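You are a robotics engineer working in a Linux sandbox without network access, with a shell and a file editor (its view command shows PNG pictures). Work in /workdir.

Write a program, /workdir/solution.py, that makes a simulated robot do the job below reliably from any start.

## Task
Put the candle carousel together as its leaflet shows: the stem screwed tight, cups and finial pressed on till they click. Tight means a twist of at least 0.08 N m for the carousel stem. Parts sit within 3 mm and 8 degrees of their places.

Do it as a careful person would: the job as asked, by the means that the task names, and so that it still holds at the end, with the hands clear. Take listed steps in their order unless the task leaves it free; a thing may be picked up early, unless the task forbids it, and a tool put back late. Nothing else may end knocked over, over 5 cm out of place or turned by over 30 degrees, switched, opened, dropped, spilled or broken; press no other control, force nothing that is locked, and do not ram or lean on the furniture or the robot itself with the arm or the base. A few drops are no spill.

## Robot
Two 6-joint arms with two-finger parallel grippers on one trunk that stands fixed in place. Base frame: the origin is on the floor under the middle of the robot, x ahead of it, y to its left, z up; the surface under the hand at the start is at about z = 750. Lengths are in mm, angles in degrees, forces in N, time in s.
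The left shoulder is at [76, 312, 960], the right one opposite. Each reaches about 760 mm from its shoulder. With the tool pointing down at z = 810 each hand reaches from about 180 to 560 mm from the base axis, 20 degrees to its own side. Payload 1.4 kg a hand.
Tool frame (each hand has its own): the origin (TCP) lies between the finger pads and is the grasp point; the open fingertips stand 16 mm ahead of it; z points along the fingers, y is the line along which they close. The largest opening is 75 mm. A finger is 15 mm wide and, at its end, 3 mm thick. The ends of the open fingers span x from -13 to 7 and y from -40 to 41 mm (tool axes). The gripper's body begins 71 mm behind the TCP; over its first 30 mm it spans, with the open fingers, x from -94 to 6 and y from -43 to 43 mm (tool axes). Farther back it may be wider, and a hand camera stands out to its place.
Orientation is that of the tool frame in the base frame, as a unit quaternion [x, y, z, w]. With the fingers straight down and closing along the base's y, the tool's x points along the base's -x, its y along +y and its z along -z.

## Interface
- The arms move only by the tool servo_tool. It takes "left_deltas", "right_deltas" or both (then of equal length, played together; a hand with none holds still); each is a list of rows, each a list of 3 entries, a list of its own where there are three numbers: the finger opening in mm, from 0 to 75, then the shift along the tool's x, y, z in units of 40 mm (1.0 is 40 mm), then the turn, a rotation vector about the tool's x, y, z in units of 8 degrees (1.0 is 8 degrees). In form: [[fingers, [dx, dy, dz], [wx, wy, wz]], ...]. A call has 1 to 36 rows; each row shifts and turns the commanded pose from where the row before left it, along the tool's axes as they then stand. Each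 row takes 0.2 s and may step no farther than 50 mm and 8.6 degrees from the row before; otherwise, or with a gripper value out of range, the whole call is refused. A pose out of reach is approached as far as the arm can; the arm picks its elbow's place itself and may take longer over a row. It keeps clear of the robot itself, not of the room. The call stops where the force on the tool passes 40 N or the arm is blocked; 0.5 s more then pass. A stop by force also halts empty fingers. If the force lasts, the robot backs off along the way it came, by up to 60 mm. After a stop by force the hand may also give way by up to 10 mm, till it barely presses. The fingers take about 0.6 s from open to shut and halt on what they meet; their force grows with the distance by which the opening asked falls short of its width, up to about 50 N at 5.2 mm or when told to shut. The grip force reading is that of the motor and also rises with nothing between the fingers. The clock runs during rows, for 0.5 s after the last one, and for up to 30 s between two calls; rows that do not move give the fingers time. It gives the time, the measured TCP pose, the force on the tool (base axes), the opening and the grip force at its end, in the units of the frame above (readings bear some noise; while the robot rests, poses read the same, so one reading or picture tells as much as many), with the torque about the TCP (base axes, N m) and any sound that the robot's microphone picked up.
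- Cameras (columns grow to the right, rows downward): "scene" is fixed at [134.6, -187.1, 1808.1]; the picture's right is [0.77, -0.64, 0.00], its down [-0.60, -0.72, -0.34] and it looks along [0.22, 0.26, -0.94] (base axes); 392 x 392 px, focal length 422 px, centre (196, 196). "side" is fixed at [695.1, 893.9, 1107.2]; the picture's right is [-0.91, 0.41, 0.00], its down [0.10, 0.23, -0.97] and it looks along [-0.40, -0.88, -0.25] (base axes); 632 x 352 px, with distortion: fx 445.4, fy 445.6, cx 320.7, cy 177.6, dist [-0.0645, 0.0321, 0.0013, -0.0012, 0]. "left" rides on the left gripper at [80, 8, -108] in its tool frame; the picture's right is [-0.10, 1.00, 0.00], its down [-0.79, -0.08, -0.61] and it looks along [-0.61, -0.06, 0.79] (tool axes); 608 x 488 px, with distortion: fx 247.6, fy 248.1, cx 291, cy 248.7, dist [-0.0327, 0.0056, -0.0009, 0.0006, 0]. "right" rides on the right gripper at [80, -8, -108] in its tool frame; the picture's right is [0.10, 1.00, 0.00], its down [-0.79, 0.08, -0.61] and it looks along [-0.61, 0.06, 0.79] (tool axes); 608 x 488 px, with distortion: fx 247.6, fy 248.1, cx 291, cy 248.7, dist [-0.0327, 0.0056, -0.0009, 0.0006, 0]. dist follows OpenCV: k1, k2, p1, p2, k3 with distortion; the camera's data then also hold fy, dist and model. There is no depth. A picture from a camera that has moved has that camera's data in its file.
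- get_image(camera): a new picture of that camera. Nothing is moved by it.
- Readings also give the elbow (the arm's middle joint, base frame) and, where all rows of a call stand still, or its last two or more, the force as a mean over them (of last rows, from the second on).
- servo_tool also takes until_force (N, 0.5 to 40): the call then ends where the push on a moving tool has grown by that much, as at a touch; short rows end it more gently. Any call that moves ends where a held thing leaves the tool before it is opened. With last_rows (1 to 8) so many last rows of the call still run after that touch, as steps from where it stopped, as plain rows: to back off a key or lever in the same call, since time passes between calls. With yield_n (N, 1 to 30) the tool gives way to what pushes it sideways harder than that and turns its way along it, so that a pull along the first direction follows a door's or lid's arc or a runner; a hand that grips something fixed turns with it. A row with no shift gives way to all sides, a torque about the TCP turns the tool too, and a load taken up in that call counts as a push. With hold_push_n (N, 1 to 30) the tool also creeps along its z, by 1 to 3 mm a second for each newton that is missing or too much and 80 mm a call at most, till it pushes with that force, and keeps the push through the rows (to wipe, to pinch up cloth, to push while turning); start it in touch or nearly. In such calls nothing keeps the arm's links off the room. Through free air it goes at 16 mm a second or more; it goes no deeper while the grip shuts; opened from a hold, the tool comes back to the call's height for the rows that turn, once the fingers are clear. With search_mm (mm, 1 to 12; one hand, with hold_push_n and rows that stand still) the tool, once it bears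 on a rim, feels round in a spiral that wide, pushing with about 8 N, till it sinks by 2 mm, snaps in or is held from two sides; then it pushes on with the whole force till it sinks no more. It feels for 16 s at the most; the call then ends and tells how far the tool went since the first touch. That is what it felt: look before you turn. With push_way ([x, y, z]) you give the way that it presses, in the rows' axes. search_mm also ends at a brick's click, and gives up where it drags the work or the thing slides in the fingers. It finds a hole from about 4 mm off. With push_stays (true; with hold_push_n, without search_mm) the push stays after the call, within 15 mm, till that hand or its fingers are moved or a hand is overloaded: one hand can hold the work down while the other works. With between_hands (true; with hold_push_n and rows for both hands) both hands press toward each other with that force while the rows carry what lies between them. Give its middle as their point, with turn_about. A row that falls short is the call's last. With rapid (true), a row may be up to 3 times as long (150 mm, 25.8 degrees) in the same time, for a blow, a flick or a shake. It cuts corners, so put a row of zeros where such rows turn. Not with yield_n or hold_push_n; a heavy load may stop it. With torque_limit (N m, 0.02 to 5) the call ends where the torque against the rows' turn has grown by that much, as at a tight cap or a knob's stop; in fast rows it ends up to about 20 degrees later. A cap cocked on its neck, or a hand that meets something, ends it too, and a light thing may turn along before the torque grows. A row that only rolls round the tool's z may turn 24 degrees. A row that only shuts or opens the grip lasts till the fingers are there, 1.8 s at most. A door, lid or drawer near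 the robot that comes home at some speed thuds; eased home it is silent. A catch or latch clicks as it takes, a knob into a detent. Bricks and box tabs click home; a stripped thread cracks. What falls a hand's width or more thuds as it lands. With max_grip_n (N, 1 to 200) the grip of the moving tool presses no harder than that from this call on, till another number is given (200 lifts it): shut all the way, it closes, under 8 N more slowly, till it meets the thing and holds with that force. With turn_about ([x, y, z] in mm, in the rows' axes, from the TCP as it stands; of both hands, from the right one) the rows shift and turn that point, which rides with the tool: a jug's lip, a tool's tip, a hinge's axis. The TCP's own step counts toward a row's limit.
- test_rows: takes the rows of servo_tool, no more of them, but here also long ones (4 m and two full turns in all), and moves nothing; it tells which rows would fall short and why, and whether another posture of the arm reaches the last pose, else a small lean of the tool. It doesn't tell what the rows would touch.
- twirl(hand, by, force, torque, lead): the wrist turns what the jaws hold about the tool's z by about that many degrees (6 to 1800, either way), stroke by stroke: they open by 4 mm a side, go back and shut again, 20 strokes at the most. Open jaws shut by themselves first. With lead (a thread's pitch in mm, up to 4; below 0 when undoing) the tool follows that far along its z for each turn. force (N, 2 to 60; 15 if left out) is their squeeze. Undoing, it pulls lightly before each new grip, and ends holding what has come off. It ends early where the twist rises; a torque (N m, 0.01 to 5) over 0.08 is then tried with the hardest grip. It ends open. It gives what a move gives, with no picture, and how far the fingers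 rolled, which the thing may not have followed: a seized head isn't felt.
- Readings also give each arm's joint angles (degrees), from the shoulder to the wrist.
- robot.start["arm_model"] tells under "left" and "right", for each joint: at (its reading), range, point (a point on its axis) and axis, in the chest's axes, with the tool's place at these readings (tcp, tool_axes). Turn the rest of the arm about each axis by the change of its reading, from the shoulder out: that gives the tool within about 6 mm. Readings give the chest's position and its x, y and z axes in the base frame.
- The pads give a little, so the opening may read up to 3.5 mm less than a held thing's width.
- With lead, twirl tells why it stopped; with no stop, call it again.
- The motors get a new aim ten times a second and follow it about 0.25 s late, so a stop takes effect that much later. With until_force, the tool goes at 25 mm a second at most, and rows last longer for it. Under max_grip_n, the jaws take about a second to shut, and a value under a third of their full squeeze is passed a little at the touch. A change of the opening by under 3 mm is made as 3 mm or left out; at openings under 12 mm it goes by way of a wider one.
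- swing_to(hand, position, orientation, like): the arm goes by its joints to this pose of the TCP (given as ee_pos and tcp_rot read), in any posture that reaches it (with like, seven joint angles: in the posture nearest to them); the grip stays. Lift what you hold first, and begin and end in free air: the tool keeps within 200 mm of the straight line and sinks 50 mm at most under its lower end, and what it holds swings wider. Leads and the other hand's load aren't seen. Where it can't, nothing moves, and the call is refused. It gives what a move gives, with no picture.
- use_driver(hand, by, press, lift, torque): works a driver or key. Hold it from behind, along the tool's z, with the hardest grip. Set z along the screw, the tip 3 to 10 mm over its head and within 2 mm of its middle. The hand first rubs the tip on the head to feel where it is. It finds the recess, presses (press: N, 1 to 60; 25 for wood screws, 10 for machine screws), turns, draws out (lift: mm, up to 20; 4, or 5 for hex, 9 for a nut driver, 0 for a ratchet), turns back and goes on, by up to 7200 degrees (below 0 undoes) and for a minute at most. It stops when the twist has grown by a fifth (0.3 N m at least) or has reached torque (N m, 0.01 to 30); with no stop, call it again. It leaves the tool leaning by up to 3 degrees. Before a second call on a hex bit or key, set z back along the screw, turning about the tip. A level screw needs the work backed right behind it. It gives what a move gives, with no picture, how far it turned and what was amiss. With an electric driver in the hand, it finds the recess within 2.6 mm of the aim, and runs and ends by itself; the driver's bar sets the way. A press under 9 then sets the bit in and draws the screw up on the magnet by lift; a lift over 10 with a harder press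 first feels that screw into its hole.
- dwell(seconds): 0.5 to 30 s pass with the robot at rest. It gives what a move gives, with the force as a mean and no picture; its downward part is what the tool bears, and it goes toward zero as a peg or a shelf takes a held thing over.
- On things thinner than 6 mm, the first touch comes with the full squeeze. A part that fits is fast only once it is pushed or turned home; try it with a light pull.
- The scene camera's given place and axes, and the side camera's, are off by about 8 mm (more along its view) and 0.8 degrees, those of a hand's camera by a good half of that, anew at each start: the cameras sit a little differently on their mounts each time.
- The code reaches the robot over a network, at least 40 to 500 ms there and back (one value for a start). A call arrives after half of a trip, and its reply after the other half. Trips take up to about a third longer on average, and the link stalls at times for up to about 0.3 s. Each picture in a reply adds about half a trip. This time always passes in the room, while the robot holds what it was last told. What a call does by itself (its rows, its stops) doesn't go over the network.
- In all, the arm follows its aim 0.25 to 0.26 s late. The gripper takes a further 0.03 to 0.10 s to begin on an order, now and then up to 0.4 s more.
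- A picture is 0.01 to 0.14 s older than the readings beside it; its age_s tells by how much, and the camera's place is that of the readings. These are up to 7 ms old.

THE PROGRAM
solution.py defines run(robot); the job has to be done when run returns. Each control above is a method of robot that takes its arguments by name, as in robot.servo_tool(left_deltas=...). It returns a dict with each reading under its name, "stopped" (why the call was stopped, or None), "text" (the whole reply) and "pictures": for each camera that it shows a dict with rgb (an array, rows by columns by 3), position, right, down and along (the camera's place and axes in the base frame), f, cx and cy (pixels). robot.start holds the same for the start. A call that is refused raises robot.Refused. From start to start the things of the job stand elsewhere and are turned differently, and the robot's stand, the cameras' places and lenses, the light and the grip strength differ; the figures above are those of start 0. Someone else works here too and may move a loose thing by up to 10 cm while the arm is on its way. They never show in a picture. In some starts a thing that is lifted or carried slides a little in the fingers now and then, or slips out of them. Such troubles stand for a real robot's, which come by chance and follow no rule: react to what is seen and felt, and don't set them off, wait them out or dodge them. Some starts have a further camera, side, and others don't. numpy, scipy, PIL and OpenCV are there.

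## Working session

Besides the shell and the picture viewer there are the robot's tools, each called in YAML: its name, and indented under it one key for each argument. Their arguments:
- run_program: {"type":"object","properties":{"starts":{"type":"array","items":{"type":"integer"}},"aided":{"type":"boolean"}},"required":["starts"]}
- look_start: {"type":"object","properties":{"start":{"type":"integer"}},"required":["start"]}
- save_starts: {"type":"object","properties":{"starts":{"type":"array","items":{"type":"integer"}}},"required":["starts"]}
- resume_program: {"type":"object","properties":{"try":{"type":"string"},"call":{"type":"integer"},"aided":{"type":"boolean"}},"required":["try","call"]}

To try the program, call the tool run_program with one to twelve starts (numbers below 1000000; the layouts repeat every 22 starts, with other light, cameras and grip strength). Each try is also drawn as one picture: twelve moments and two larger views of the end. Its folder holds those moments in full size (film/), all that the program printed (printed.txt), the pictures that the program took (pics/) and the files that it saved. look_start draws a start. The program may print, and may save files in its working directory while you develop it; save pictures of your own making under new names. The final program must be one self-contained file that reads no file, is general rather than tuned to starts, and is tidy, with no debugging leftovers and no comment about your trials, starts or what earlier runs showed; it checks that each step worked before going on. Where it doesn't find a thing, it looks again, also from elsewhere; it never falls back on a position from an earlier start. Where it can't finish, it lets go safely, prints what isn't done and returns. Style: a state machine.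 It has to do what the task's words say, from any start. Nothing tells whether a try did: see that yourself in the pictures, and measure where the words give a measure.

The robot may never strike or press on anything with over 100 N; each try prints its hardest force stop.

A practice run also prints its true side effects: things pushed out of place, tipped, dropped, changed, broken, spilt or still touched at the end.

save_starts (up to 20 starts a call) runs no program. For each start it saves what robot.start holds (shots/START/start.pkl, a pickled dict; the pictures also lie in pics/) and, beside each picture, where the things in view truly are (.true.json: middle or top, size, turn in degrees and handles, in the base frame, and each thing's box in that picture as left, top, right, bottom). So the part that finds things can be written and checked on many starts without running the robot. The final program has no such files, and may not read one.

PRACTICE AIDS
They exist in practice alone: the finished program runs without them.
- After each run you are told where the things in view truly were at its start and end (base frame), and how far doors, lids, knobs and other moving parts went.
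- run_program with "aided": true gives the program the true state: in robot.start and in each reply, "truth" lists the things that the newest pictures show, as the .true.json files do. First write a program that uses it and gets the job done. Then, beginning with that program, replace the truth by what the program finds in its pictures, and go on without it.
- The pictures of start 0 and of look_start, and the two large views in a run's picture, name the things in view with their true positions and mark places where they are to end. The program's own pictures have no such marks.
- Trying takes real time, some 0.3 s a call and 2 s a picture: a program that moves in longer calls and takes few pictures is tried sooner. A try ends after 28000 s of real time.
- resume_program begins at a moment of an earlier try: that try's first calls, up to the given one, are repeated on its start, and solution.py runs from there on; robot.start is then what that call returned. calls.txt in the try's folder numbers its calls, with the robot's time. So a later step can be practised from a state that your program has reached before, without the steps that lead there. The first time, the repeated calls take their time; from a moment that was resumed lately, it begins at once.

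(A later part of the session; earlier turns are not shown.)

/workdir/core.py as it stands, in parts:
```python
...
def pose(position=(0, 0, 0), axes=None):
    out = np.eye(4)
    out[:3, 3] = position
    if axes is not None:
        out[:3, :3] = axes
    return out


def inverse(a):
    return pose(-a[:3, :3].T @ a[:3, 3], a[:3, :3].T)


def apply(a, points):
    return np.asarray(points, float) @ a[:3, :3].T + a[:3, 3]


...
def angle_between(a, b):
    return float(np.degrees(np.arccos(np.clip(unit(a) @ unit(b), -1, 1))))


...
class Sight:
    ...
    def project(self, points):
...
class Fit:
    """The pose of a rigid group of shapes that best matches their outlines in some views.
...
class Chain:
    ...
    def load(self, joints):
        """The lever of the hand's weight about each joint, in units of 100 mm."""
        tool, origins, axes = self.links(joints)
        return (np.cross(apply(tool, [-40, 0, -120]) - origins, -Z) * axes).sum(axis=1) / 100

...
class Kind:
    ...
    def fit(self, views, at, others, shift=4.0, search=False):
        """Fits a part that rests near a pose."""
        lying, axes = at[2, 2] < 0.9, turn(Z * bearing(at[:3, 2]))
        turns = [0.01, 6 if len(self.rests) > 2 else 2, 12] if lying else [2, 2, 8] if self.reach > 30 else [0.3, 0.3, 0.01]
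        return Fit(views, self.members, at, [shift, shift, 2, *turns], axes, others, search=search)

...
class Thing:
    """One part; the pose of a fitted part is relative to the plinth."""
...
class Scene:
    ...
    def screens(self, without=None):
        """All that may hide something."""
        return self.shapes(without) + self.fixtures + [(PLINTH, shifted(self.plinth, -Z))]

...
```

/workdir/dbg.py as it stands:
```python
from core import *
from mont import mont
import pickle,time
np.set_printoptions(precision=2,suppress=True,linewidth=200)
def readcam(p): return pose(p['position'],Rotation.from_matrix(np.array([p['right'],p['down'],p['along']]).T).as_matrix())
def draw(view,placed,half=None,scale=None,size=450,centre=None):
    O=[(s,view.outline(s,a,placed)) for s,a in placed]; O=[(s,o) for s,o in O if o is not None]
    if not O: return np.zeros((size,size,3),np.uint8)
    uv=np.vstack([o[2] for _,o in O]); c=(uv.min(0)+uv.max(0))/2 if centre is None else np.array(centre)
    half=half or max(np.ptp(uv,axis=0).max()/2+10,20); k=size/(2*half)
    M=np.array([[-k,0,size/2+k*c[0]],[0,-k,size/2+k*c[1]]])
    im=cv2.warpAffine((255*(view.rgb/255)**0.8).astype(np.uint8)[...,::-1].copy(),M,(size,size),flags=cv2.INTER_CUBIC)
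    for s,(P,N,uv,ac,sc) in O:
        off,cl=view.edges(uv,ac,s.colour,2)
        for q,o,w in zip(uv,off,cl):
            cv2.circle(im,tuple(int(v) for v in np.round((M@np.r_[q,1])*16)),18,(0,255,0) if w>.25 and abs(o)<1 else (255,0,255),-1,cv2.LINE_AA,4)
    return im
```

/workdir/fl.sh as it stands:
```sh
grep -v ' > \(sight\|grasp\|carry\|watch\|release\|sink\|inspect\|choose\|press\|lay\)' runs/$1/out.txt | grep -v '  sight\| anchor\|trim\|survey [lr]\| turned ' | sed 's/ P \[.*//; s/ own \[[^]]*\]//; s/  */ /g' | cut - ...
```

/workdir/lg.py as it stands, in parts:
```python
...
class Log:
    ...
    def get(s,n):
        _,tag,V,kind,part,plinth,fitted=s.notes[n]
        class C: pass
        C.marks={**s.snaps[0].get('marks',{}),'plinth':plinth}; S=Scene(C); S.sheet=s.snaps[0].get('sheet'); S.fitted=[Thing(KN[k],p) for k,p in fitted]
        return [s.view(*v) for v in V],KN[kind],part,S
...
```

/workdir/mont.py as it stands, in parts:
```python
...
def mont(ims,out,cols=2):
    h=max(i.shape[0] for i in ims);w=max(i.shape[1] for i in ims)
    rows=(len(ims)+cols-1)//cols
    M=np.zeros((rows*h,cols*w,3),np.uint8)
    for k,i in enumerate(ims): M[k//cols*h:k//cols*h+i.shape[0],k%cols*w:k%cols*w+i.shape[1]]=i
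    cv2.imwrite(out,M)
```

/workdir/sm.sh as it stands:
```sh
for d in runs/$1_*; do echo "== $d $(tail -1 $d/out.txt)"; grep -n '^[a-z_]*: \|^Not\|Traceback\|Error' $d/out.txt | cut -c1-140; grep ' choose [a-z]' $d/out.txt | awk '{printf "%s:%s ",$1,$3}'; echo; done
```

run_program:
  starts: [64,65,47,81,73,100]
  aided: true

```text
start 64: the program ran to its end; ended at 1829 s after 821 calls; force stops 0; side effects: none; picture: runs/036_start64/film.png
truly, at the start (base frame, mm): carousel plinth middle [534.0, 0.0, 766.0], turned -90.0 degrees; carousel candle middle [472.0, 275.0, 798.0], turned 90.0 degrees; carousel candle middle [562.0, 275.0, 798.0], turned 90.0 degrees; carousel candle middle [472.0, 325.0, 798.0], turned 90.0 degrees; carousel candle middle [562.0, 325.0, 798.0], turned 90.0 degrees; wooden fir tree middle [557.0, -325.0, 795.0], turned -90.0 degrees; wooden fir tree middle [477.0, -275.0, 795.0], turned -90.0 degrees; vane wheel middle [472.0, -177.0, 776.0], turned -23.0 degrees; candle cup middle [477.0, 160.0, 780.0], turned 90.0 degrees; candle cup middle [540.0, 120.0, 766.0], turned -178.0 degrees; candle cup middle [507.0, 222.0, 780.0], turned 94.0 degrees; candle cup middle [557.0, 220.0, 780.0], turned 90.0 degrees; carousel stem middle [477.0, -325.0, 836.0], turned -90.0 degrees; finial middle [576.0, -272.0, 774.0], turned 106.0 degrees; trimmings board middle [517.0, -245.0, 762.0], turned -180.0 degrees; blue gym shorts middle [420.0, 698.0, 785.0], its own corners (two of the hem, then the upper outer ends) [[451.0, 741.0, 755.0], [353.0, 721.0, 755.0], [354.0, 759.0, 774.0], [430.0, 808.0, 756.0]], the middle of its top edge [334.0, 696.0, 807.0], 21% lying open
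truly, at the end (base frame, mm): carousel plinth middle [535.0, 0.0, 766.0], turned -91.0 degrees; carousel candle middle [585.0, 47.0, 815.0], turned 40.0 degrees; carousel candle middle [486.0, -47.0, 815.0], turned 60.0 degrees; carousel candle middle [581.0, -48.0, 815.0], turned 109.0 degrees; carousel candle middle [489.0, 49.0, 815.0], turned 51.0 degrees; wooden fir tree middle [536.0, 70.0, 799.0], turned -90.0 degrees; wooden fir tree middle [534.0, -70.0, 799.0], turned -41.0 degrees; vane wheel middle [536.0, 1.0, 891.0], turned -6.0 degrees; candle cup middle [582.0, -49.0, 784.0], turned 77.0 degrees; candle cup middle [486.0, -47.0, 784.0], turned 40.0 degrees; candle cup middle [488.0, 49.0, 784.0], turned -78.0 degrees; candle cup middle [584.0, 47.0, 784.0], turned 71.0 degrees; carousel stem middle [535.0, 0.0, 841.0], turned -12.0 degrees; finial middle [535.0, 0.0, 917.0], turned -142.0 degrees; candle board middle [517.0, 245.0, 767.0], turned 0.0 degrees; trimmings board middle [517.0, -245.0, 762.0], turned 180.0 degrees

start 65: the program ran to its end; ended at 1558 s after 716 calls; force stops 0; side effects: none; picture: runs/036_start65/film.png
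truly, at the start (base frame, mm): carousel plinth middle [516.0, -51.0, 766.0], turned -85.0 degrees; carousel candle middle [422.0, 225.0, 798.0], turned 90.0 degrees; carousel candle middle [512.0, 225.0, 798.0], turned 90.0 degrees; carousel candle middle [422.0, 275.0, 798.0], turned 90.0 degrees; carousel candle middle [512.0, 275.0, 798.0], turned 90.0 degrees; wooden fir tree middle [487.0, -374.0, 795.0], turned -169.0 degrees; wooden fir tree middle [352.0, -277.0, 763.0], turned -89.0 degrees; vane wheel middle [473.0, -223.0, 776.0], turned 177.0 degrees; candle cup middle [377.0, 113.0, 766.0], turned 130.0 degrees; candle cup middle [473.0, 109.0, 780.0], turned 93.0 degrees; candle cup middle [427.0, 170.0, 780.0], turned 90.0 degrees; candle cup middle [507.0, 170.0, 780.0], turned 90.0 degrees; carousel stem middle [427.0, -375.0, 836.0], turned -90.0 degrees; finial middle [507.0, -325.0, 781.0], turned -90.0 degrees; trimmings board middle [467.0, -295.0, 762.0], turned -180.0 degrees; blue gym shorts middle [370.0, 648.0, 785.0], its own corners (two of the hem, then the upper outer ends) [[401.0, 691.0, 755.0], [303.0, 671.0, 755.0], [304.0, 709.0, 774.0], [380.0, 758.0, 756.0]], the middle of its top edge [284.0, 646.0, 807.0], 21% lying open
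truly, at the end (base frame, mm): carousel plinth middle [516.0, -51.0, 766.0], turned -87.0 degrees; carousel candle middle [566.0, -97.0, 815.0], turned 82.0 degrees; carousel candle middle [562.0, -2.0, 815.0], turned 52.0 degrees; carousel candle middle [466.0, -5.0, 815.0], turned 53.0 degrees; carousel candle middle [471.0, -102.0, 815.0], turned 61.0 degrees; wooden fir tree middle [519.0, -121.0, 799.0], turned -107.0 degrees; wooden fir tree middle [512.0, 18.0, 799.0], turned 61.0 degrees; vane wheel middle [516.0, -51.0, 891.0], turned -142.0 degrees; candle cup middle [470.0, -102.0, 784.0], turned 78.0 degrees; candle cup middle [566.0, -97.0, 784.0], turned 105.0 degrees; candle cup middle [561.0, -1.0, 784.0], turned 64.0 degrees; candle cup middle [465.0, -6.0, 784.0], turned -86.0 degrees; carousel stem middle [516.0, -51.0, 841.0], turned -18.0 degrees; finial middle [516.0, -51.0, 917.0], turned -79.0 degrees; trimmings board middle [467.0, -295.0, 762.0], turned -180.0 degrees; blue gym shorts middle [370.0, 648.0, 785.0], its own corners (two of the hem, then the upper outer ends) [[401.0, 691.0, 755.0], [303.0, 671.0, 755.0], [304.0, 709.0, 774.0], [380.0, 758.0, 756.0]], the middle of its top edge [284.0, 646.0, 807.0], 21% lying open

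start 47: the program ran to its end; ended at 1752 s after 833 calls; force stops 0; side effects: none; picture: runs/036_start47/film.png
truly, at the start (base frame, mm): carousel plinth middle [515.0, 104.0, 766.0], turned -95.0 degrees; carousel candle middle [422.0, 375.0, 798.0], turned 90.0 degrees; carousel candle middle [512.0, 375.0, 798.0], turned 90.0 degrees; carousel candle middle [422.0, 425.0, 798.0], turned 90.0 degrees; carousel candle middle [512.0, 425.0, 798.0], turned 90.0 degrees; wooden fir tree middle [507.0, -225.0, 795.0], turned -90.0 degrees; wooden fir tree middle [427.0, -175.0, 795.0], turned -90.0 degrees; vane wheel middle [467.0, -95.0, 776.0], turned -90.0 degrees; candle cup middle [394.0, 264.0, 780.0], turned 86.0 degrees; candle cup middle [507.0, 260.0, 780.0], turned 90.0 degrees; candle cup middle [427.0, 320.0, 780.0], turned 90.0 degrees; candle cup middle [481.0, 314.0, 780.0], turned -121.0 degrees; carousel stem middle [427.0, -225.0, 836.0], turned -90.0 degrees; finial middle [507.0, -175.0, 781.0], turned -90.0 degrees; candle board middle [467.0, 345.0, 767.0], turned 0.0 degrees; blue gym shorts middle [370.0, 798.0, 785.0], its own corners (two of the hem, then the upper outer ends) [[401.0, 841.0, 755.0], [303.0, 821.0, 755.0], [304.0, 859.0, 774.0], [380.0, 908.0, 756.0]], the middle of its top edge [284.0, 796.0, 807.0], 21% lying open
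truly, at the end (base frame, mm): carousel plinth middle [513.0, 108.0, 766.0], turned -100.0 degrees; carousel candle middle [474.0, 163.0, 815.0], turned -120.0 degrees; carousel candle middle [458.0, 69.0, 815.0], turned 0.0 degrees; carousel candle middle [569.0, 147.0, 815.0], turned 19.0 degrees; carousel candle middle [553.0, 53.0, 815.0], turned 18.0 degrees; wooden fir tree middle [502.0, 39.0, 799.0], turned -48.0 degrees; wooden fir tree middle [526.0, 177.0, 799.0], turned -61.0 degrees; vane wheel middle [514.0, 108.0, 891.0], turned -55.0 degrees; candle cup middle [569.0, 147.0, 784.0], turned 65.0 degrees; candle cup middle [458.0, 69.0, 784.0], turned -100.0 degrees; candle cup middle [474.0, 163.0, 784.0], turned -121.0 degrees; candle cup middle [552.0, 52.0, 784.0], turned -142.0 degrees; carousel stem middle [513.0, 108.0, 841.0], turned -40.0 degrees; finial middle [513.0, 108.0, 917.0], turned -49.0 degrees; candle board middle [467.0, 345.0, 767.0], turned 0.0 degrees; trimmings board middle [467.0, -145.0, 762.0], turned -180.0 degrees

start 81: the program ran to its end; ended at 1958 s after 812 calls; force stops 0; side effects: none; picture: runs/036_start81/film.png
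truly, at the start (base frame, mm): carousel plinth middle [490.0, -50.0, 766.0], turned -90.0 degrees; carousel candle middle [472.0, 225.0, 798.0], turned 90.0 degrees; carousel candle middle [562.0, 225.0, 798.0], turned 90.0 degrees; carousel candle middle [472.0, 275.0, 798.0], turned 90.0 degrees; carousel candle middle [562.0, 275.0, 798.0], turned 90.0 degrees; wooden fir tree middle [654.0, -298.0, 763.0], turned 95.0 degrees; wooden fir tree middle [477.0, -325.0, 795.0], turned -90.0 degrees; vane wheel middle [517.0, -245.0, 776.0], turned -90.0 degrees; candle cup middle [493.0, 105.0, 780.0], turned -120.0 degrees; candle cup middle [557.0, 110.0, 780.0], turned 90.0 degrees; candle cup middle [477.0, 170.0, 780.0], turned 90.0 degrees; candle cup middle [557.0, 170.0, 780.0], turned 90.0 degrees; carousel stem middle [477.0, -375.0, 836.0], turned -90.0 degrees; finial middle [614.0, -288.0, 758.0], turned 35.0 degrees; blue gym shorts middle [420.0, 648.0, 785.0], its own corners (two of the hem, then the upper outer ends) [[451.0, 691.0, 755.0], [353.0, 671.0, 755.0], [354.0, 709.0, 774.0], [430.0, 758.0, 756.0]], the middle of its top edge [334.0, 646.0, 807.0], 21% lying open; shallow washing basket middle [410.0, 640.0, 772.0], turned 0.0 degrees
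truly, at the end (base frame, mm): carousel plinth middle [490.0, -50.0, 766.0], turned -90.0 degrees; carousel candle middle [539.0, -98.0, 815.0], turned 78.0 degrees; carousel candle middle [443.0, -2.0, 815.0], turned 59.0 degrees; carousel candle middle [443.0, -98.0, 815.0], turned 48.0 degrees; carousel candle middle [539.0, -2.0, 815.0], turned 49.0 degrees; wooden fir tree middle [491.0, -120.0, 799.0], turned 79.0 degrees; wooden fir tree middle [491.0, 19.0, 799.0], turned -102.0 degrees; vane wheel middle [491.0, -50.0, 891.0], turned -91.0 degrees; candle cup middle [539.0, -98.0, 784.0], turned -116.0 degrees; candle cup middle [443.0, -98.0, 784.0], turned 61.0 degrees; candle cup middle [442.0, -2.0, 784.0], turned -89.0 degrees; candle cup middle [538.0, -2.0, 784.0], turned 60.0 degrees; carousel stem middle [490.0, -50.0, 841.0], turned 126.0 degrees; finial middle [490.0, -50.0, 917.0], turned 55.0 degrees; trimmings board middle [517.0, -295.0, 762.0], turned -180.0 degrees; blue gym shorts middle [420.0, 648.0, 785.0], its own corners (two of the hem, then the upper outer ends) [[451.0, 691.0, 755.0], [353.0, 671.0, 755.0], [354.0, 709.0, 774.0], [430.0, 758.0, 756.0]], the middle of its top edge [334.0, 646.0, 807.0], 21% lying open

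start 73: the program ran to its end; ended at 2106 s after 843 calls; force stops 0; side effects: none; picture: runs/036_start73/film.png
truly, at the start (base frame, mm): carousel plinth middle [500.0, 94.0, 766.0], turned -89.0 degrees; carousel candle middle [425.0, 379.0, 798.0], turned 92.0 degrees; carousel candle middle [515.0, 382.0, 798.0], turned 92.0 degrees; carousel candle middle [423.0, 429.0, 798.0], turned 92.0 degrees; carousel candle middle [513.0, 432.0, 798.0], turned 92.0 degrees; wooden fir tree middle [583.0, -145.0, 763.0], turned -103.0 degrees; wooden fir tree middle [427.0, -175.0, 795.0], turned -90.0 degrees; vane wheel middle [467.0, -95.0, 776.0], turned -90.0 degrees; candle cup middle [416.0, 223.0, 766.0], turned -2.0 degrees; candle cup middle [488.0, 214.0, 764.0], turned 126.0 degrees; candle cup middle [456.0, 330.0, 780.0], turned 90.0 degrees; candle cup middle [511.0, 327.0, 780.0], turned 92.0 degrees; carousel stem middle [427.0, -225.0, 836.0], turned -90.0 degrees; finial middle [471.0, -188.0, 774.0], turned 56.0 degrees; candle board middle [470.0, 351.0, 767.0], turned 2.0 degrees; blue gym shorts middle [370.0, 798.0, 785.0], its own corners (two of the hem, then the upper outer ends) [[401.0, 841.0, 755.0], [303.0, 821.0, 755.0], [304.0, 859.0, 774.0], [380.0, 908.0, 756.0]], the middle of its top edge [284.0, 796.0, 807.0], 21% lying open
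truly, at the end (base frame, mm): carousel plinth middle [499.0, 96.0, 766.0], turned -93.0 degrees; carousel candle middle [455.0, 147.0, 815.0], turned 119.0 degrees; carousel candle middle [448.0, 52.0, 815.0], turned 29.0 degrees; carousel candle middle [545.0, 46.0, 815.0], turned 29.0 degrees; carousel candle middle [550.0, 142.0, 815.0], turned 29.0 degrees; wooden fir tree middle [495.0, 26.0, 799.0], turned 168.0 degrees; wooden fir tree middle [504.0, 166.0, 799.0], turned -45.0 degrees; vane wheel middle [500.0, 96.0, 891.0], turned -123.0 degrees; candle cup middle [454.0, 147.0, 784.0], turned 53.0 degrees; candle cup middle [448.0, 51.0, 784.0], turned -46.0 degrees; candle cup middle [550.0, 141.0, 784.0], turned -103.0 degrees; candle cup middle [544.0, 45.0, 784.0], turned 70.0 degrees; carousel stem middle [499.0, 96.0, 841.0], turned -52.0 degrees; finial middle [499.0, 96.0, 917.0], turned -64.0 degrees; candle board middle [470.0, 351.0, 767.0], turned 2.0 degrees; trimmings board middle [467.0, -145.0, 762.0], turned -180.0 degrees

start 100: the program ran to its end; ended at 2023 s after 899 calls; force stops 0; side effects: none; picture: runs/036_start100/film.png
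truly, at the start (base frame, mm): carousel plinth middle [553.0, -59.0, 766.0], turned -90.0 degrees; carousel candle middle [472.0, 225.0, 798.0], turned 90.0 degrees; carousel candle middle [562.0, 225.0, 798.0], turned 90.0 degrees; carousel candle middle [472.0, 275.0, 798.0], turned 90.0 degrees; carousel candle middle [562.0, 275.0, 798.0], turned 90.0 degrees; wooden fir tree middle [383.0, -210.0, 763.0], turned -86.0 degrees; wooden fir tree middle [396.0, -314.0, 763.0], turned -81.0 degrees; vane wheel middle [542.0, -243.0, 776.0], turned 2.0 degrees; candle cup middle [504.0, 61.0, 765.0], turned 173.0 degrees; candle cup middle [563.0, 117.0, 780.0], turned -95.0 degrees; candle cup middle [451.0, 182.0, 780.0], turned -51.0 degrees; candle cup middle [557.0, 170.0, 780.0], turned 90.0 degrees; carousel stem middle [477.0, -375.0, 836.0], turned -90.0 degrees; finial middle [603.0, -337.0, 758.0], turned -148.0 degrees; trimmings board middle [517.0, -295.0, 762.0], turned -180.0 degrees; blue gym shorts middle [420.0, 648.0, 785.0], its own corners (two of the hem, then the upper outer ends) [[451.0, 691.0, 755.0], [353.0, 671.0, 755.0], [354.0, 709.0, 774.0], [430.0, 758.0, 756.0]], the middle of its top edge [334.0, 646.0, 807.0], 21% lying open
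truly, at the end (base frame, mm): carousel plinth middle [553.0, -59.0, 766.0], turned -92.0 degrees; carousel candle middle [603.0, -13.0, 815.0], turned 48.0 degrees; carousel candle middle [559.0, 221.0, 799.0], turned 81.0 degrees; carousel candle middle [600.0, -108.0, 815.0], turned 87.0 degrees; carousel candle middle [507.0, -10.0, 815.0], turned 76.0 degrees; wooden fir tree middle [555.0, 11.0, 799.0], turned 5.0 degrees; wooden fir tree middle [551.0, -128.0, 799.0], turned -119.0 degrees; vane wheel middle [542.0, -243.0, 776.0], turned 2.0 degrees; candle cup middle [504.0, -105.0, 784.0], turned -14.0 degrees; candle cup middle [603.0, -13.0, 784.0], turned -155.0 degrees; candle cup middle [600.0, -109.0, 784.0], turned -76.0 degrees; candle cup middle [507.0, -9.0, 784.0], turned 68.0 degrees; carousel stem middle [553.0, -59.0, 841.0], turned -33.0 degrees; finial middle [603.0, -337.0, 758.0], turned -148.0 degrees; candle board middle [516.0, 194.0, 767.0], turned 0.0 degrees; trimmings board middle [517.0, -295.0, 762.0], turned 180.0 degrees
```

```bash
cd /workdir; sh sm.sh 036; sh fl.sh 036_start100 | tail -75
```

```text
== runs/036_start100 end cpu 273.51745189
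100:enter: stopped in row 17 (left hand): the arm was blocked; the commanded pose is now the measured one
109:enter: stopped in row 17 (left hand): the arm was blocked; the commanded pose is now the measured one
116:enter: stopped in row 17 (left hand): the arm was blocked; the commanded pose is now the measured one
32:choose 32:stem 292:choose 292:cup 379:choose 379:cup 419:choose 419:cup 458:choose 458:cup 479:choose 479:cup 516:choose 516:cup 549:choose 549:tree 651:choose 651:tree 671:choose 671:tree 706:choose 706:candle 744:choose 744:candle 783:choose 783:candle 819:choose 829:choose 829:candle 840:choose 840:candle 851:choose 851:candle 863:choose 863:candle 874:choose 874:candle 885:choose 885:candle 896:choose 896:candle 
== runs/036_start47 end cpu 283.639755963
31:choose 31:stem 286:choose 286:cup 293:choose 293:cup 326:choose 326:cup 358:choose 358:cup 400:choose 400:cup 435:choose 435:tree 483:choose 483:tree 573:choose 573:candle 621:choose 621:candle 660:choose 660:candle 700:choose 700:candle 748:choose 748:vane 793:choose 793:finial 825:choose 
== runs/036_start64 end cpu 248.948742098
37:choose 37:stem 351:choose 351:cup 384:choose 384:cup 414:choose 414:cup 451:choose 451:cup 473:choose 473:cup 507:choose 507:tree 547:choose 547:tree 584:choose 584:candle 619:choose 619:candle 673:choose 673:candle 715:choose 715:candle 746:choose 746:vane 782:choose 782:finial 813:choose 
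== runs/036_start65 end cpu 232.074141707
32:choose 32:stem 285:choose 285:cup 315:choose 315:cup 351:choose 351:cup 383:choose 383:cup 416:choose 416:tree 454:choose 454:tree 495:choose 495:candle 535:choose 535:candle 568:choose 568:candle 604:choose 604:candle 636:choose 636:vane 673:choose 673:finial 708:choose 
== runs/036_start73 end cpu 332.08283868
156:grasp: no free way for the left arm
165:grasp: no free way for the left arm
58:choose 58:stem 310:choose 310:cup 345:choose 345:cup 375:choose 375:cup 382:choose 382:cup 388:choose 388:cup 419:choose 419:cup 441:choose 441:cup 473:choose 473:tree 511:choose 511:tree 536:choose 536:tree 571:choose 571:candle 612:choose 612:candle 648:choose 648:candle 687:choose 687:candle 738:choose 738:vane 773:choose 773:finial 835:choose 
== runs/036_start81 end cpu 269.690278532
32:choose 32:stem 250:choose 250:cup 298:choose 298:cup 337:choose 337:cup 366:choose 366:cup 414:choose 414:tree 446:choose 446:tree 480:choose 480:tree 512:choose 512:candle 566:choose 566:candle 608:choose 608:candle 644:choose 644:candle 676:choose 676:vane 712:choose 712:finial 748:choose 748:finial 756:choose 756:finial 805:choose 
651 > search cpu 172
651 choose tree [ 405. -324. 763.] 91 r c17 l39 a13 7/51>-80/39 [ 320. -150. 750.] 47 
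654 target tree 0.81 [-3. -6.2 1.4 -0.1 0.8 -1.2] T [396, -314, 763] -81 90
656 above 0.55 [-1.8 -0.2 -1.2 -0.1 1.1 -0.7] T [396, -314, 763] -81 90
660 grip 0.3 24.7 26.8 
668 laid 0.58 [ 1.1 1.8 2.8 0.6 0.1 -80. ] 
671 choose tree [ 321. -148. 776.] 0 r c11 l-29 a10 50/29>-4/29 seat 11 
674 target tree 0.85 [ 1.2 -4.5 1.8 0. -0. 0. ] T [311, -142, 779] -65 0
677 above 0.83 [ 0.9 0.9 -0.1 0.2 0.1 0. ] T [311, -142, 779] -65 0
681 grip 2.3 25.0 25.8 
687 hover m [0.75 0.51 0.62] miss [ 8.96 0.81 31.95] lean [-3.66 -0.5 ] T [558, -128, 831] -119 3
697 landed m [0.74 0.53 0.41] miss [-0.72 -0.56 5.34] lean [-1.55 -0.08] T [550, -129, 804] -119 1
701 sunk m [0.73 0.59 0.42] miss [-0.21 0.26 -0.09] lean [-0.78 -0.14] T [551, -128, 799] -119 0
706 check tree 0.59 147 [ 0.4 -0. -1. 0.1 1.1 0. ] T [551, -128, 799] -119 0
706 > search cpu 201
706 choose candle [500. 204. 798.] 0 l c6 l-59 a2 -10/60>-54/59 seat 6 
709 target candle 0.75 [-1.7 2. -1.1 0.1 0.1 0. ] T [472, 225, 798] 90 0
711 above 0.7 [ 2.2 0.2 3.5 0. -0. -0. ] T [469, 226, 799] 94 8
715 grip 1.4 11.5 8.7 
721 hover m [0.51 0.75 0.69] miss [ 2.88 -5.07 35.47] lean [-4.67 5.02] T [602, -15, 849] 48 8
724 hover m [0.52 0.73 0.73] miss [ 1.77 2.04 27.79] lean [-2.13 0.92] T [603, -10, 842] 49 2
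735 landed m [0.48 0.73 0.69] miss [0.23 0.13 1.32] lean [-1.49 1.02] T [602, -12, 815] 48 2
739 sunk m [0.45 0.73 0.67] miss [ 0.9 -0.04 0.99] lean [-0.49 -0.2 ] T [603, -12, 815] 48 1
744 check candle 0.75 176 [ 0.6 -0.3 0.3 -0.1 -0.1 -0. ] T [603, -13, 815] 48 0
744 > search cpu 212
744 choose candle [494. 259. 798.] 0 r c10 l-59 a10 49/59>45/60 seat 10 
748 target candle 0.74 [12.6 -4.7 4.7 0.3 0.3 0. ] T [472, 275, 798] 90 0
750 above 0.79 [-6.4 4.8 0.7 0.1 0.1 -0. ] T [472, 275, 798] 90 0
759 grip 0.9 11.8 20.1 
764 hover m [0.7 0.54 0.62] miss [ 8.64 -2.33 29.07] lean [-3.5 -2.55] T [607, -112, 843] 88 2
767 hover m [0.73 0.55 0.64] miss [ 0.83 3.81 26.36] lean [-0.13 0.44] T [601, -104, 841] 88 2
774 landed m [0.64 0.56 0.6 ] miss [-1.14 -0.58 6.71] lean [3.01 3.54] T [600, -107, 820] 87 3
778 sunk m [0.64 0.57 0.6 ] miss [-0.02 -0.82 0.79] lean [ 0.1 -0.52] T [600, -109, 815] 87 1
783 check candle 0.75 176 [-0.4 -1.2 0.4 -3.7 2.7 -0. ] T [600, -109, 815] 87 0
783 > search cpu 224
783 choose candle [585. 256. 798.] 0 l c8 l-59 a2 9/59>-34/59 seat 8 
787 target candle 0.65 [ 8. -5.4 -0.5 0. 0. 0. ] T [561, 275, 798] 90 0
789 above 0.73 [ 2.8 0.1 2.5 0.6 -0.2 -0. ] T [561, 275, 798] 90 0
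795 grip 1.3 12.0 1.3 
800 hover m [0.39 0.78 0.58] miss [-0.79 -3.48 32.47] lean [-0.6 0.3] T [506, -12, 847] 75 1
810 landed m [0.49 0.75 0.62] miss [0.69 1.35 2.54] lean [-2.74 2.28] T [505, -8, 816] 76 5
814 sunk m [0.45 0.79 0.66] miss [ 0.2 -0.74 1.46] lean [-0.75 0.3 ] T [507, -10, 815] 76 1
819 check candle 0.77 180 [ 0.1 -0.4 0.8 -0.2 0.2 -0. ] T [507, -10, 815] 76 0
819 > search cpu 234
819 > reconsider cpu 237
819 > search cpu 237
829 found candle 0.5 [588. 196. 797.] 0 
829 choose candle [588. 196. 797.] 0 l c6 l-59 a2 -9/59>-34/59 seat 6 
832 target candle 0.26 [-1.5 -2.9 0.9 0. -0.1 -0. ] T [559, 221, 799] 81 10
832 > search cpu 242
840 found candle 0.45 [586. 196. 798.] 0 
840 choose candle [586. 196. 798.] 0 l c5 l-59 a2 -9/59>-44/59 seat 5 
843 target candle 0.21 [ 1.4 -1.8 0.6 0. -0. -0. ] T [559, 221, 799] 81 10
843 > search cpu 247
851 found candle 0.48 [587. 196. 798.] 0 
851 choose candle [587. 196. 798.] 0 l c5 l-59 a2 -9/59>-44/59 seat 5 
854 target candle 0.24 [-0.3 -1.6 0.7 0. -0.1 -0. ] T [559, 221, 799] 81 10
854 > search cpu 252
863 found candle 0.46 [587. 195. 798.] 0 
863 choose candle [587. 195. 798.] 0 l c5 l-59 a2 -9/59>-44/59 seat 5 
866 target candle 0.25 [-0.3 -0.9 0.3 0. -0.1 -0. ] T [559, 221, 799] 81 10
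866 > search cpu 258
874 found candle 0.46 [587. 195. 798.] 0 
874 choose candle [587. 195. 798.] 0 l c5 l-59 a2 -9/59>-44/59 seat 5 
877 target candle 0.24 [-0. -1.6 0.6 0. -0. -0. ] T [559, 221, 799] 81 10
877 > search cpu 263
885 found candle 0.45 [587. 195. 798.] 0 
885 choose candle [587. 195. 798.] 0 l c5 l-59 a2 -9/59>-44/59 seat 5 
888 target candle 0.28 [ 0.2 -1. 0.8 0. -0.1 0. ] T [559, 221, 799] 81 10
888 > search cpu 268
896 found candle 0.47 [587. 195. 798.] 0 
896 choose candle [587. 195. 798.] 0 l c5 l-59 a2 -9/59>-44/59 seat 5 
899 target candle 0.26 [-0.3 -1.5 0.3 0. -0. 0. ] T [559, 221, 799] 81 10
899 > search cpu 273
end cpu 273.51745189
```

```bash
cd /workdir; cat > tr.py <<'E'
import pickle,sys,glob
C=pickle.load(open(glob.glob('runs/'+sys.argv[1]+'*')[0]+'/calls.pkl','rb'))[1]; a,b=int(sys.argv[3]),int(sys.argv[4]); last=None
for n,name,kw,r in C:
    if a<=n<=b and name=='get_image':
        s=' '.join('%s/%d/%d'%([int(c) for c in t['centre']],t['yaw'],t['tilt']) for t in r.get('truth',[]) if sys.argv[2] in t['name'])
        if s!=last: print(n,s)
        last=s
E
python tr.py 036_start100 'carousel candle' 0 830;python tr.py 036_start100 'board' 0 830; python cl.py 036_start100 700 722; grep -n 'found candle\|sight candle' runs/036_start100/out.txt | head -30
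```

```text
4 [472, 225, 798]/90/0 [562, 225, 798]/90/0 [472, 275, 798]/90/0 [562, 275, 798]/90/0
711 [469, 226, 799]/94/8 [562, 225, 798]/90/0 [472, 275, 798]/90/0 [562, 275, 798]/90/0
720 [602, -15, 849]/48/8 [562, 225, 798]/90/0 [472, 275, 798]/90/0 [562, 275, 798]/90/0
723 [603, -10, 841]/49/2 [562, 225, 798]/90/0 [472, 275, 798]/90/0 [562, 275, 798]/90/0
724 [603, -10, 842]/49/2 [562, 225, 798]/90/0 [472, 275, 798]/90/0 [562, 275, 798]/90/0
734 [602, -12, 815]/48/2 [562, 225, 798]/90/0 [472, 275, 798]/90/0 [562, 275, 798]/90/0
738 [603, -12, 815]/48/1 [562, 225, 798]/90/0 [472, 275, 798]/90/0 [562, 275, 798]/90/0
743 [603, -13, 815]/48/0 [562, 225, 798]/90/0 [472, 275, 798]/90/0 [562, 275, 798]/90/0
763 [603, -13, 815]/48/0 [561, 225, 798]/90/0 [607, -112, 843]/88/2 [561, 275, 798]/90/0
766 [603, -13, 815]/48/0 [561, 225, 798]/90/0 [601, -104, 841]/88/2 [561, 275, 798]/90/0
773 [603, -13, 815]/48/0 [561, 225, 798]/90/0 [600, -107, 820]/87/3 [561, 275, 798]/90/0
777 [603, -13, 815]/48/0 [561, 225, 798]/90/0 [600, -109, 815]/87/1 [561, 275, 798]/90/0
782 [603, -13, 815]/48/0 [561, 225, 798]/90/0 [600, -109, 815]/87/0 [561, 275, 798]/90/0
799 [603, -13, 815]/48/0 [559, 221, 799]/81/10 [600, -109, 815]/87/0 [506, -12, 847]/75/1
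809 [603, -13, 815]/48/0 [559, 221, 799]/81/10 [600, -108, 815]/87/0 [505, -8, 816]/76/5
813 [603, -13, 815]/48/0 [559, 221, 799]/81/10 [600, -108, 815]/87/0 [507, -10, 815]/76/1
818 [603, -13, 815]/48/0 [559, 221, 799]/81/10 [600, -108, 815]/87/0 [507, -10, 815]/76/0
4 [517, 195, 767]/0/0 [517, -295, 762]/-180/0
6 [517, 195, 767]/0/0
8 [517, -295, 762]/-180/0 [517, 195, 767]/0/0
10 [517, 195, 767]/0/0 [517, -295, 762]/-180/0
19 [517, -295, 762]/-180/0
21 [517, -295, 762]/-180/0 [517, 195, 767]/0/0
23 [517, -295, 762]/-180/0
46 [517, 195, 767]/0/0
305 [517, -295, 762]/180/0
373 [517, 195, 767]/0/0 [517, -295, 762]/180/0
391 [517, -295, 762]/180/0
423 [517, 195, 767]/0/0
437 [517, -295, 762]/180/0
463 [517, 195, 767]/0/0 [517, -295, 762]/180/0
477 [517, 195, 767]/0/0
481 [517, 195, 767]/0/0 [517, -295, 762]/180/0
483 [517, 195, 767]/0/0
495 [517, -295, 762]/180/0 [517, 195, 767]/0/0
519 [517, 195, 767]/0/0
532 [517, -295, 762]/180/0 [517, 195, 767]/0/0
567 [517, 195, 767]/0/0
615 [517, -295, 762]/180/0 [517, 195, 767]/0/0
654 [517, -295, 762]/180/0
686 [517, -295, 762]/180/0 [517, 195, 767]/0/0
709 [517, 195, 767]/0/0 [517, -295, 762]/180/0
720 [517, -295, 762]/180/0
723 [517, 195, 767]/0/0
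763 [517, -295, 762]/180/0
787 [516, 195, 767]/0/0 [517, -295, 762]/180/0
799 [516, 194, 767]/0/0 [517, -295, 762]/180/0
700 image left
701 image right
702 r 3 1542.5 [543.6, -127.2, 794.5] w 25.0 25.8 [-2.0, -0.9, 0.9]  
703 r 3 1543.7 [543.6, -127.0, 794.7] w 37.9 0.0 [-1.9, -1.1, -0.3]  
704 r 10 1546.4 [541.5, -128.0, 823.7] w 37.9 0.1 [-0.6, -0.3, -0.3]  
705 image left
706 image right
707 r 23 1556.2 [301.6, -387.9, 996.6] w 37.9 0.1 [-0.2, -0.1, -0.4]  
708 l 20 1561.1 [469.9, 188.3, 849.0] w 74.9 0.0 [-0.1, -0.4, -0.8]  
709 image left
710 l 28 1568.7 [480.7, 228.7, 817.3] w 25.0 0.0 [0.2, -0.3, 0.7]  
711 image left
712 l 7 1571.4 [482.3, 228.0, 797.3] w 25.0 0.0 [-0.4, 0.0, -0.5]  
713 l 7 1573.5 [487.8, 227.1, 803.3] w 25.0 0.0 [-0.9, 0.4, -0.2]  
714 l 9 1575.9 [482.5, 228.1, 789.2] w 25.0 0.1 [-0.2, 0.2, -0.6]  
715 l 3 1577.2 [482.6, 228.3, 789.3] w 11.5 8.7 [-1.3, -0.1, -0.5]  
716 l 10 1579.9 [487.2, 227.1, 827.6] w 11.0 21.8 [-1.6, -0.1, -0.8]  
717 l 20 1584.9 [617.6, -11.1, 842.8] w 11.0 21.8 [-2.0, 0.7, 0.1]  
718 r 0 1588.8 [301.6, -387.8, 995.6] w 37.9 0.1 [0.4, 0.4, 0.7]  
719 r 25 1594.5 [498.7, -65.6, 868.5] w 74.9 0.1 [0.5, 0.2, 0.8]  
720 image right
721 image left
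722 l 8 1597.7 [618.7, -8.8, 837.6] w 11.0 22.1 [-3.8, 0.9, 0.4]  
20:32 found candle 0.8 [607. 258. 776.] 63 
21:32 found candle 0.77 [585. 256. 798.] 0 
22:32 found candle 0.74 [494. 259. 798.] 0 
23:32 found candle 0.74 [492. 209. 799.] 0 
176:471  sight candle 0.54 [ 7.5 -4.5  0.7 -0.   0.  -0. ] 
180:475  sight candle 0.76 [ 0.4 -0.5 -1.1 -0.1 -0.   0. ] 
358:829 found candle 0.5 [588. 196. 797.] 0 
371:840 found candle 0.45 [586. 196. 798.] 0 
384:851 found candle 0.48 [587. 196. 798.] 0 
397:863 found candle 0.46 [587. 195. 798.] 0 
410:874 found candle 0.46 [587. 195. 798.] 0 
423:885 found candle 0.45 [587. 195. 798.] 0 
436:896 found candle 0.47 [587. 195. 798.] 0 
```

```bash
cd /workdir; export OMP_NUM_THREADS=1; cat > t80.py <<'E'
from lg import *
L=Log('036_start100'); ims=[]
for n in (709,711,748,750,787,789,832,843,854,866):
    V,K,part,S=L.get(n); o=S.screens(); at=pose(part[:3,3]); 
    a=K.fit(V,at,o,4,True); out=[]
    for sig,reaches in ((6,(6,4,3,2,1.5)),(10,(9,6,6,4,3,2,1.5))):
        mid=pose(K.middle); b=Fit(V,[(K.shape,inverse(mid))],at@mid,[4,4,2,sig,sig,.01],None,o,reaches=reaches); out.append((round(b.merit,2),round(angle_between(b.pose[:3,2],Z),1)))
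        c=Fit(V,K.members,at,[4,4,2,sig,sig,.01],None,o,reaches=reaches); out.append((round(c.merit,2),round(angle_between(c.pose[:3,2],Z),1)))
    print(n,round(a.merit,2),out)
    ims.append(draw(V[0],Thing(K,c.pose).shapes,half=70,centre=V[0].project(apply(part,K.middle))[0],size=280))
mont(ims,'v1.png',5)
E
python t80.py
```

```text
709 0.77 [(np.float64(0.78), 3.0), (np.float64(0.8), 2.8), (np.float64(0.77), 2.9), (np.float64(0.78), 2.8)]
711 0.71 [(np.float64(0.7), 5.2), (np.float64(0.7), 3.5), (np.float64(0.7), 7.3), (np.float64(0.7), 4.8)]
748 0.78 [(np.float64(0.79), 2.5), (np.float64(0.8), 1.4), (np.float64(0.8), 3.3), (np.float64(0.79), 1.8)]
750 0.78 [(np.float64(0.78), 0.9), (np.float64(0.78), 0.9), (np.float64(0.78), 0.8), (np.float64(0.78), 1.0)]
787 0.68 [(np.float64(0.68), 0.4), (np.float64(0.68), 0.5), (np.float64(0.68), 0.5), (np.float64(0.66), 0.4)]
789 0.74 [(np.float64(0.74), 4.6), (np.float64(0.75), 3.4), (np.float64(0.75), 6.5), (np.float64(0.75), 4.3)]
832 0.27 [(np.float64(0.8), 8.1), (np.float64(0.79), 8.1), (np.float64(0.78), 8.2), (np.float64(0.79), 8.1)]
843 0.22 [(np.float64(0.77), 8.8), (np.float64(0.77), 8.7), (np.float64(0.77), 8.8), (np.float64(0.76), 8.9)]
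854 0.24 [(np.float64(0.76), 8.2), (np.float64(0.76), 8.1), (np.float64(0.77), 8.2), (np.float64(0.76), 8.2)]
866 0.25 [(np.float64(0.77), 8.3), (np.float64(0.76), 8.2), (np.float64(0.77), 8.3), (np.float64(0.76), 8.2)]
```

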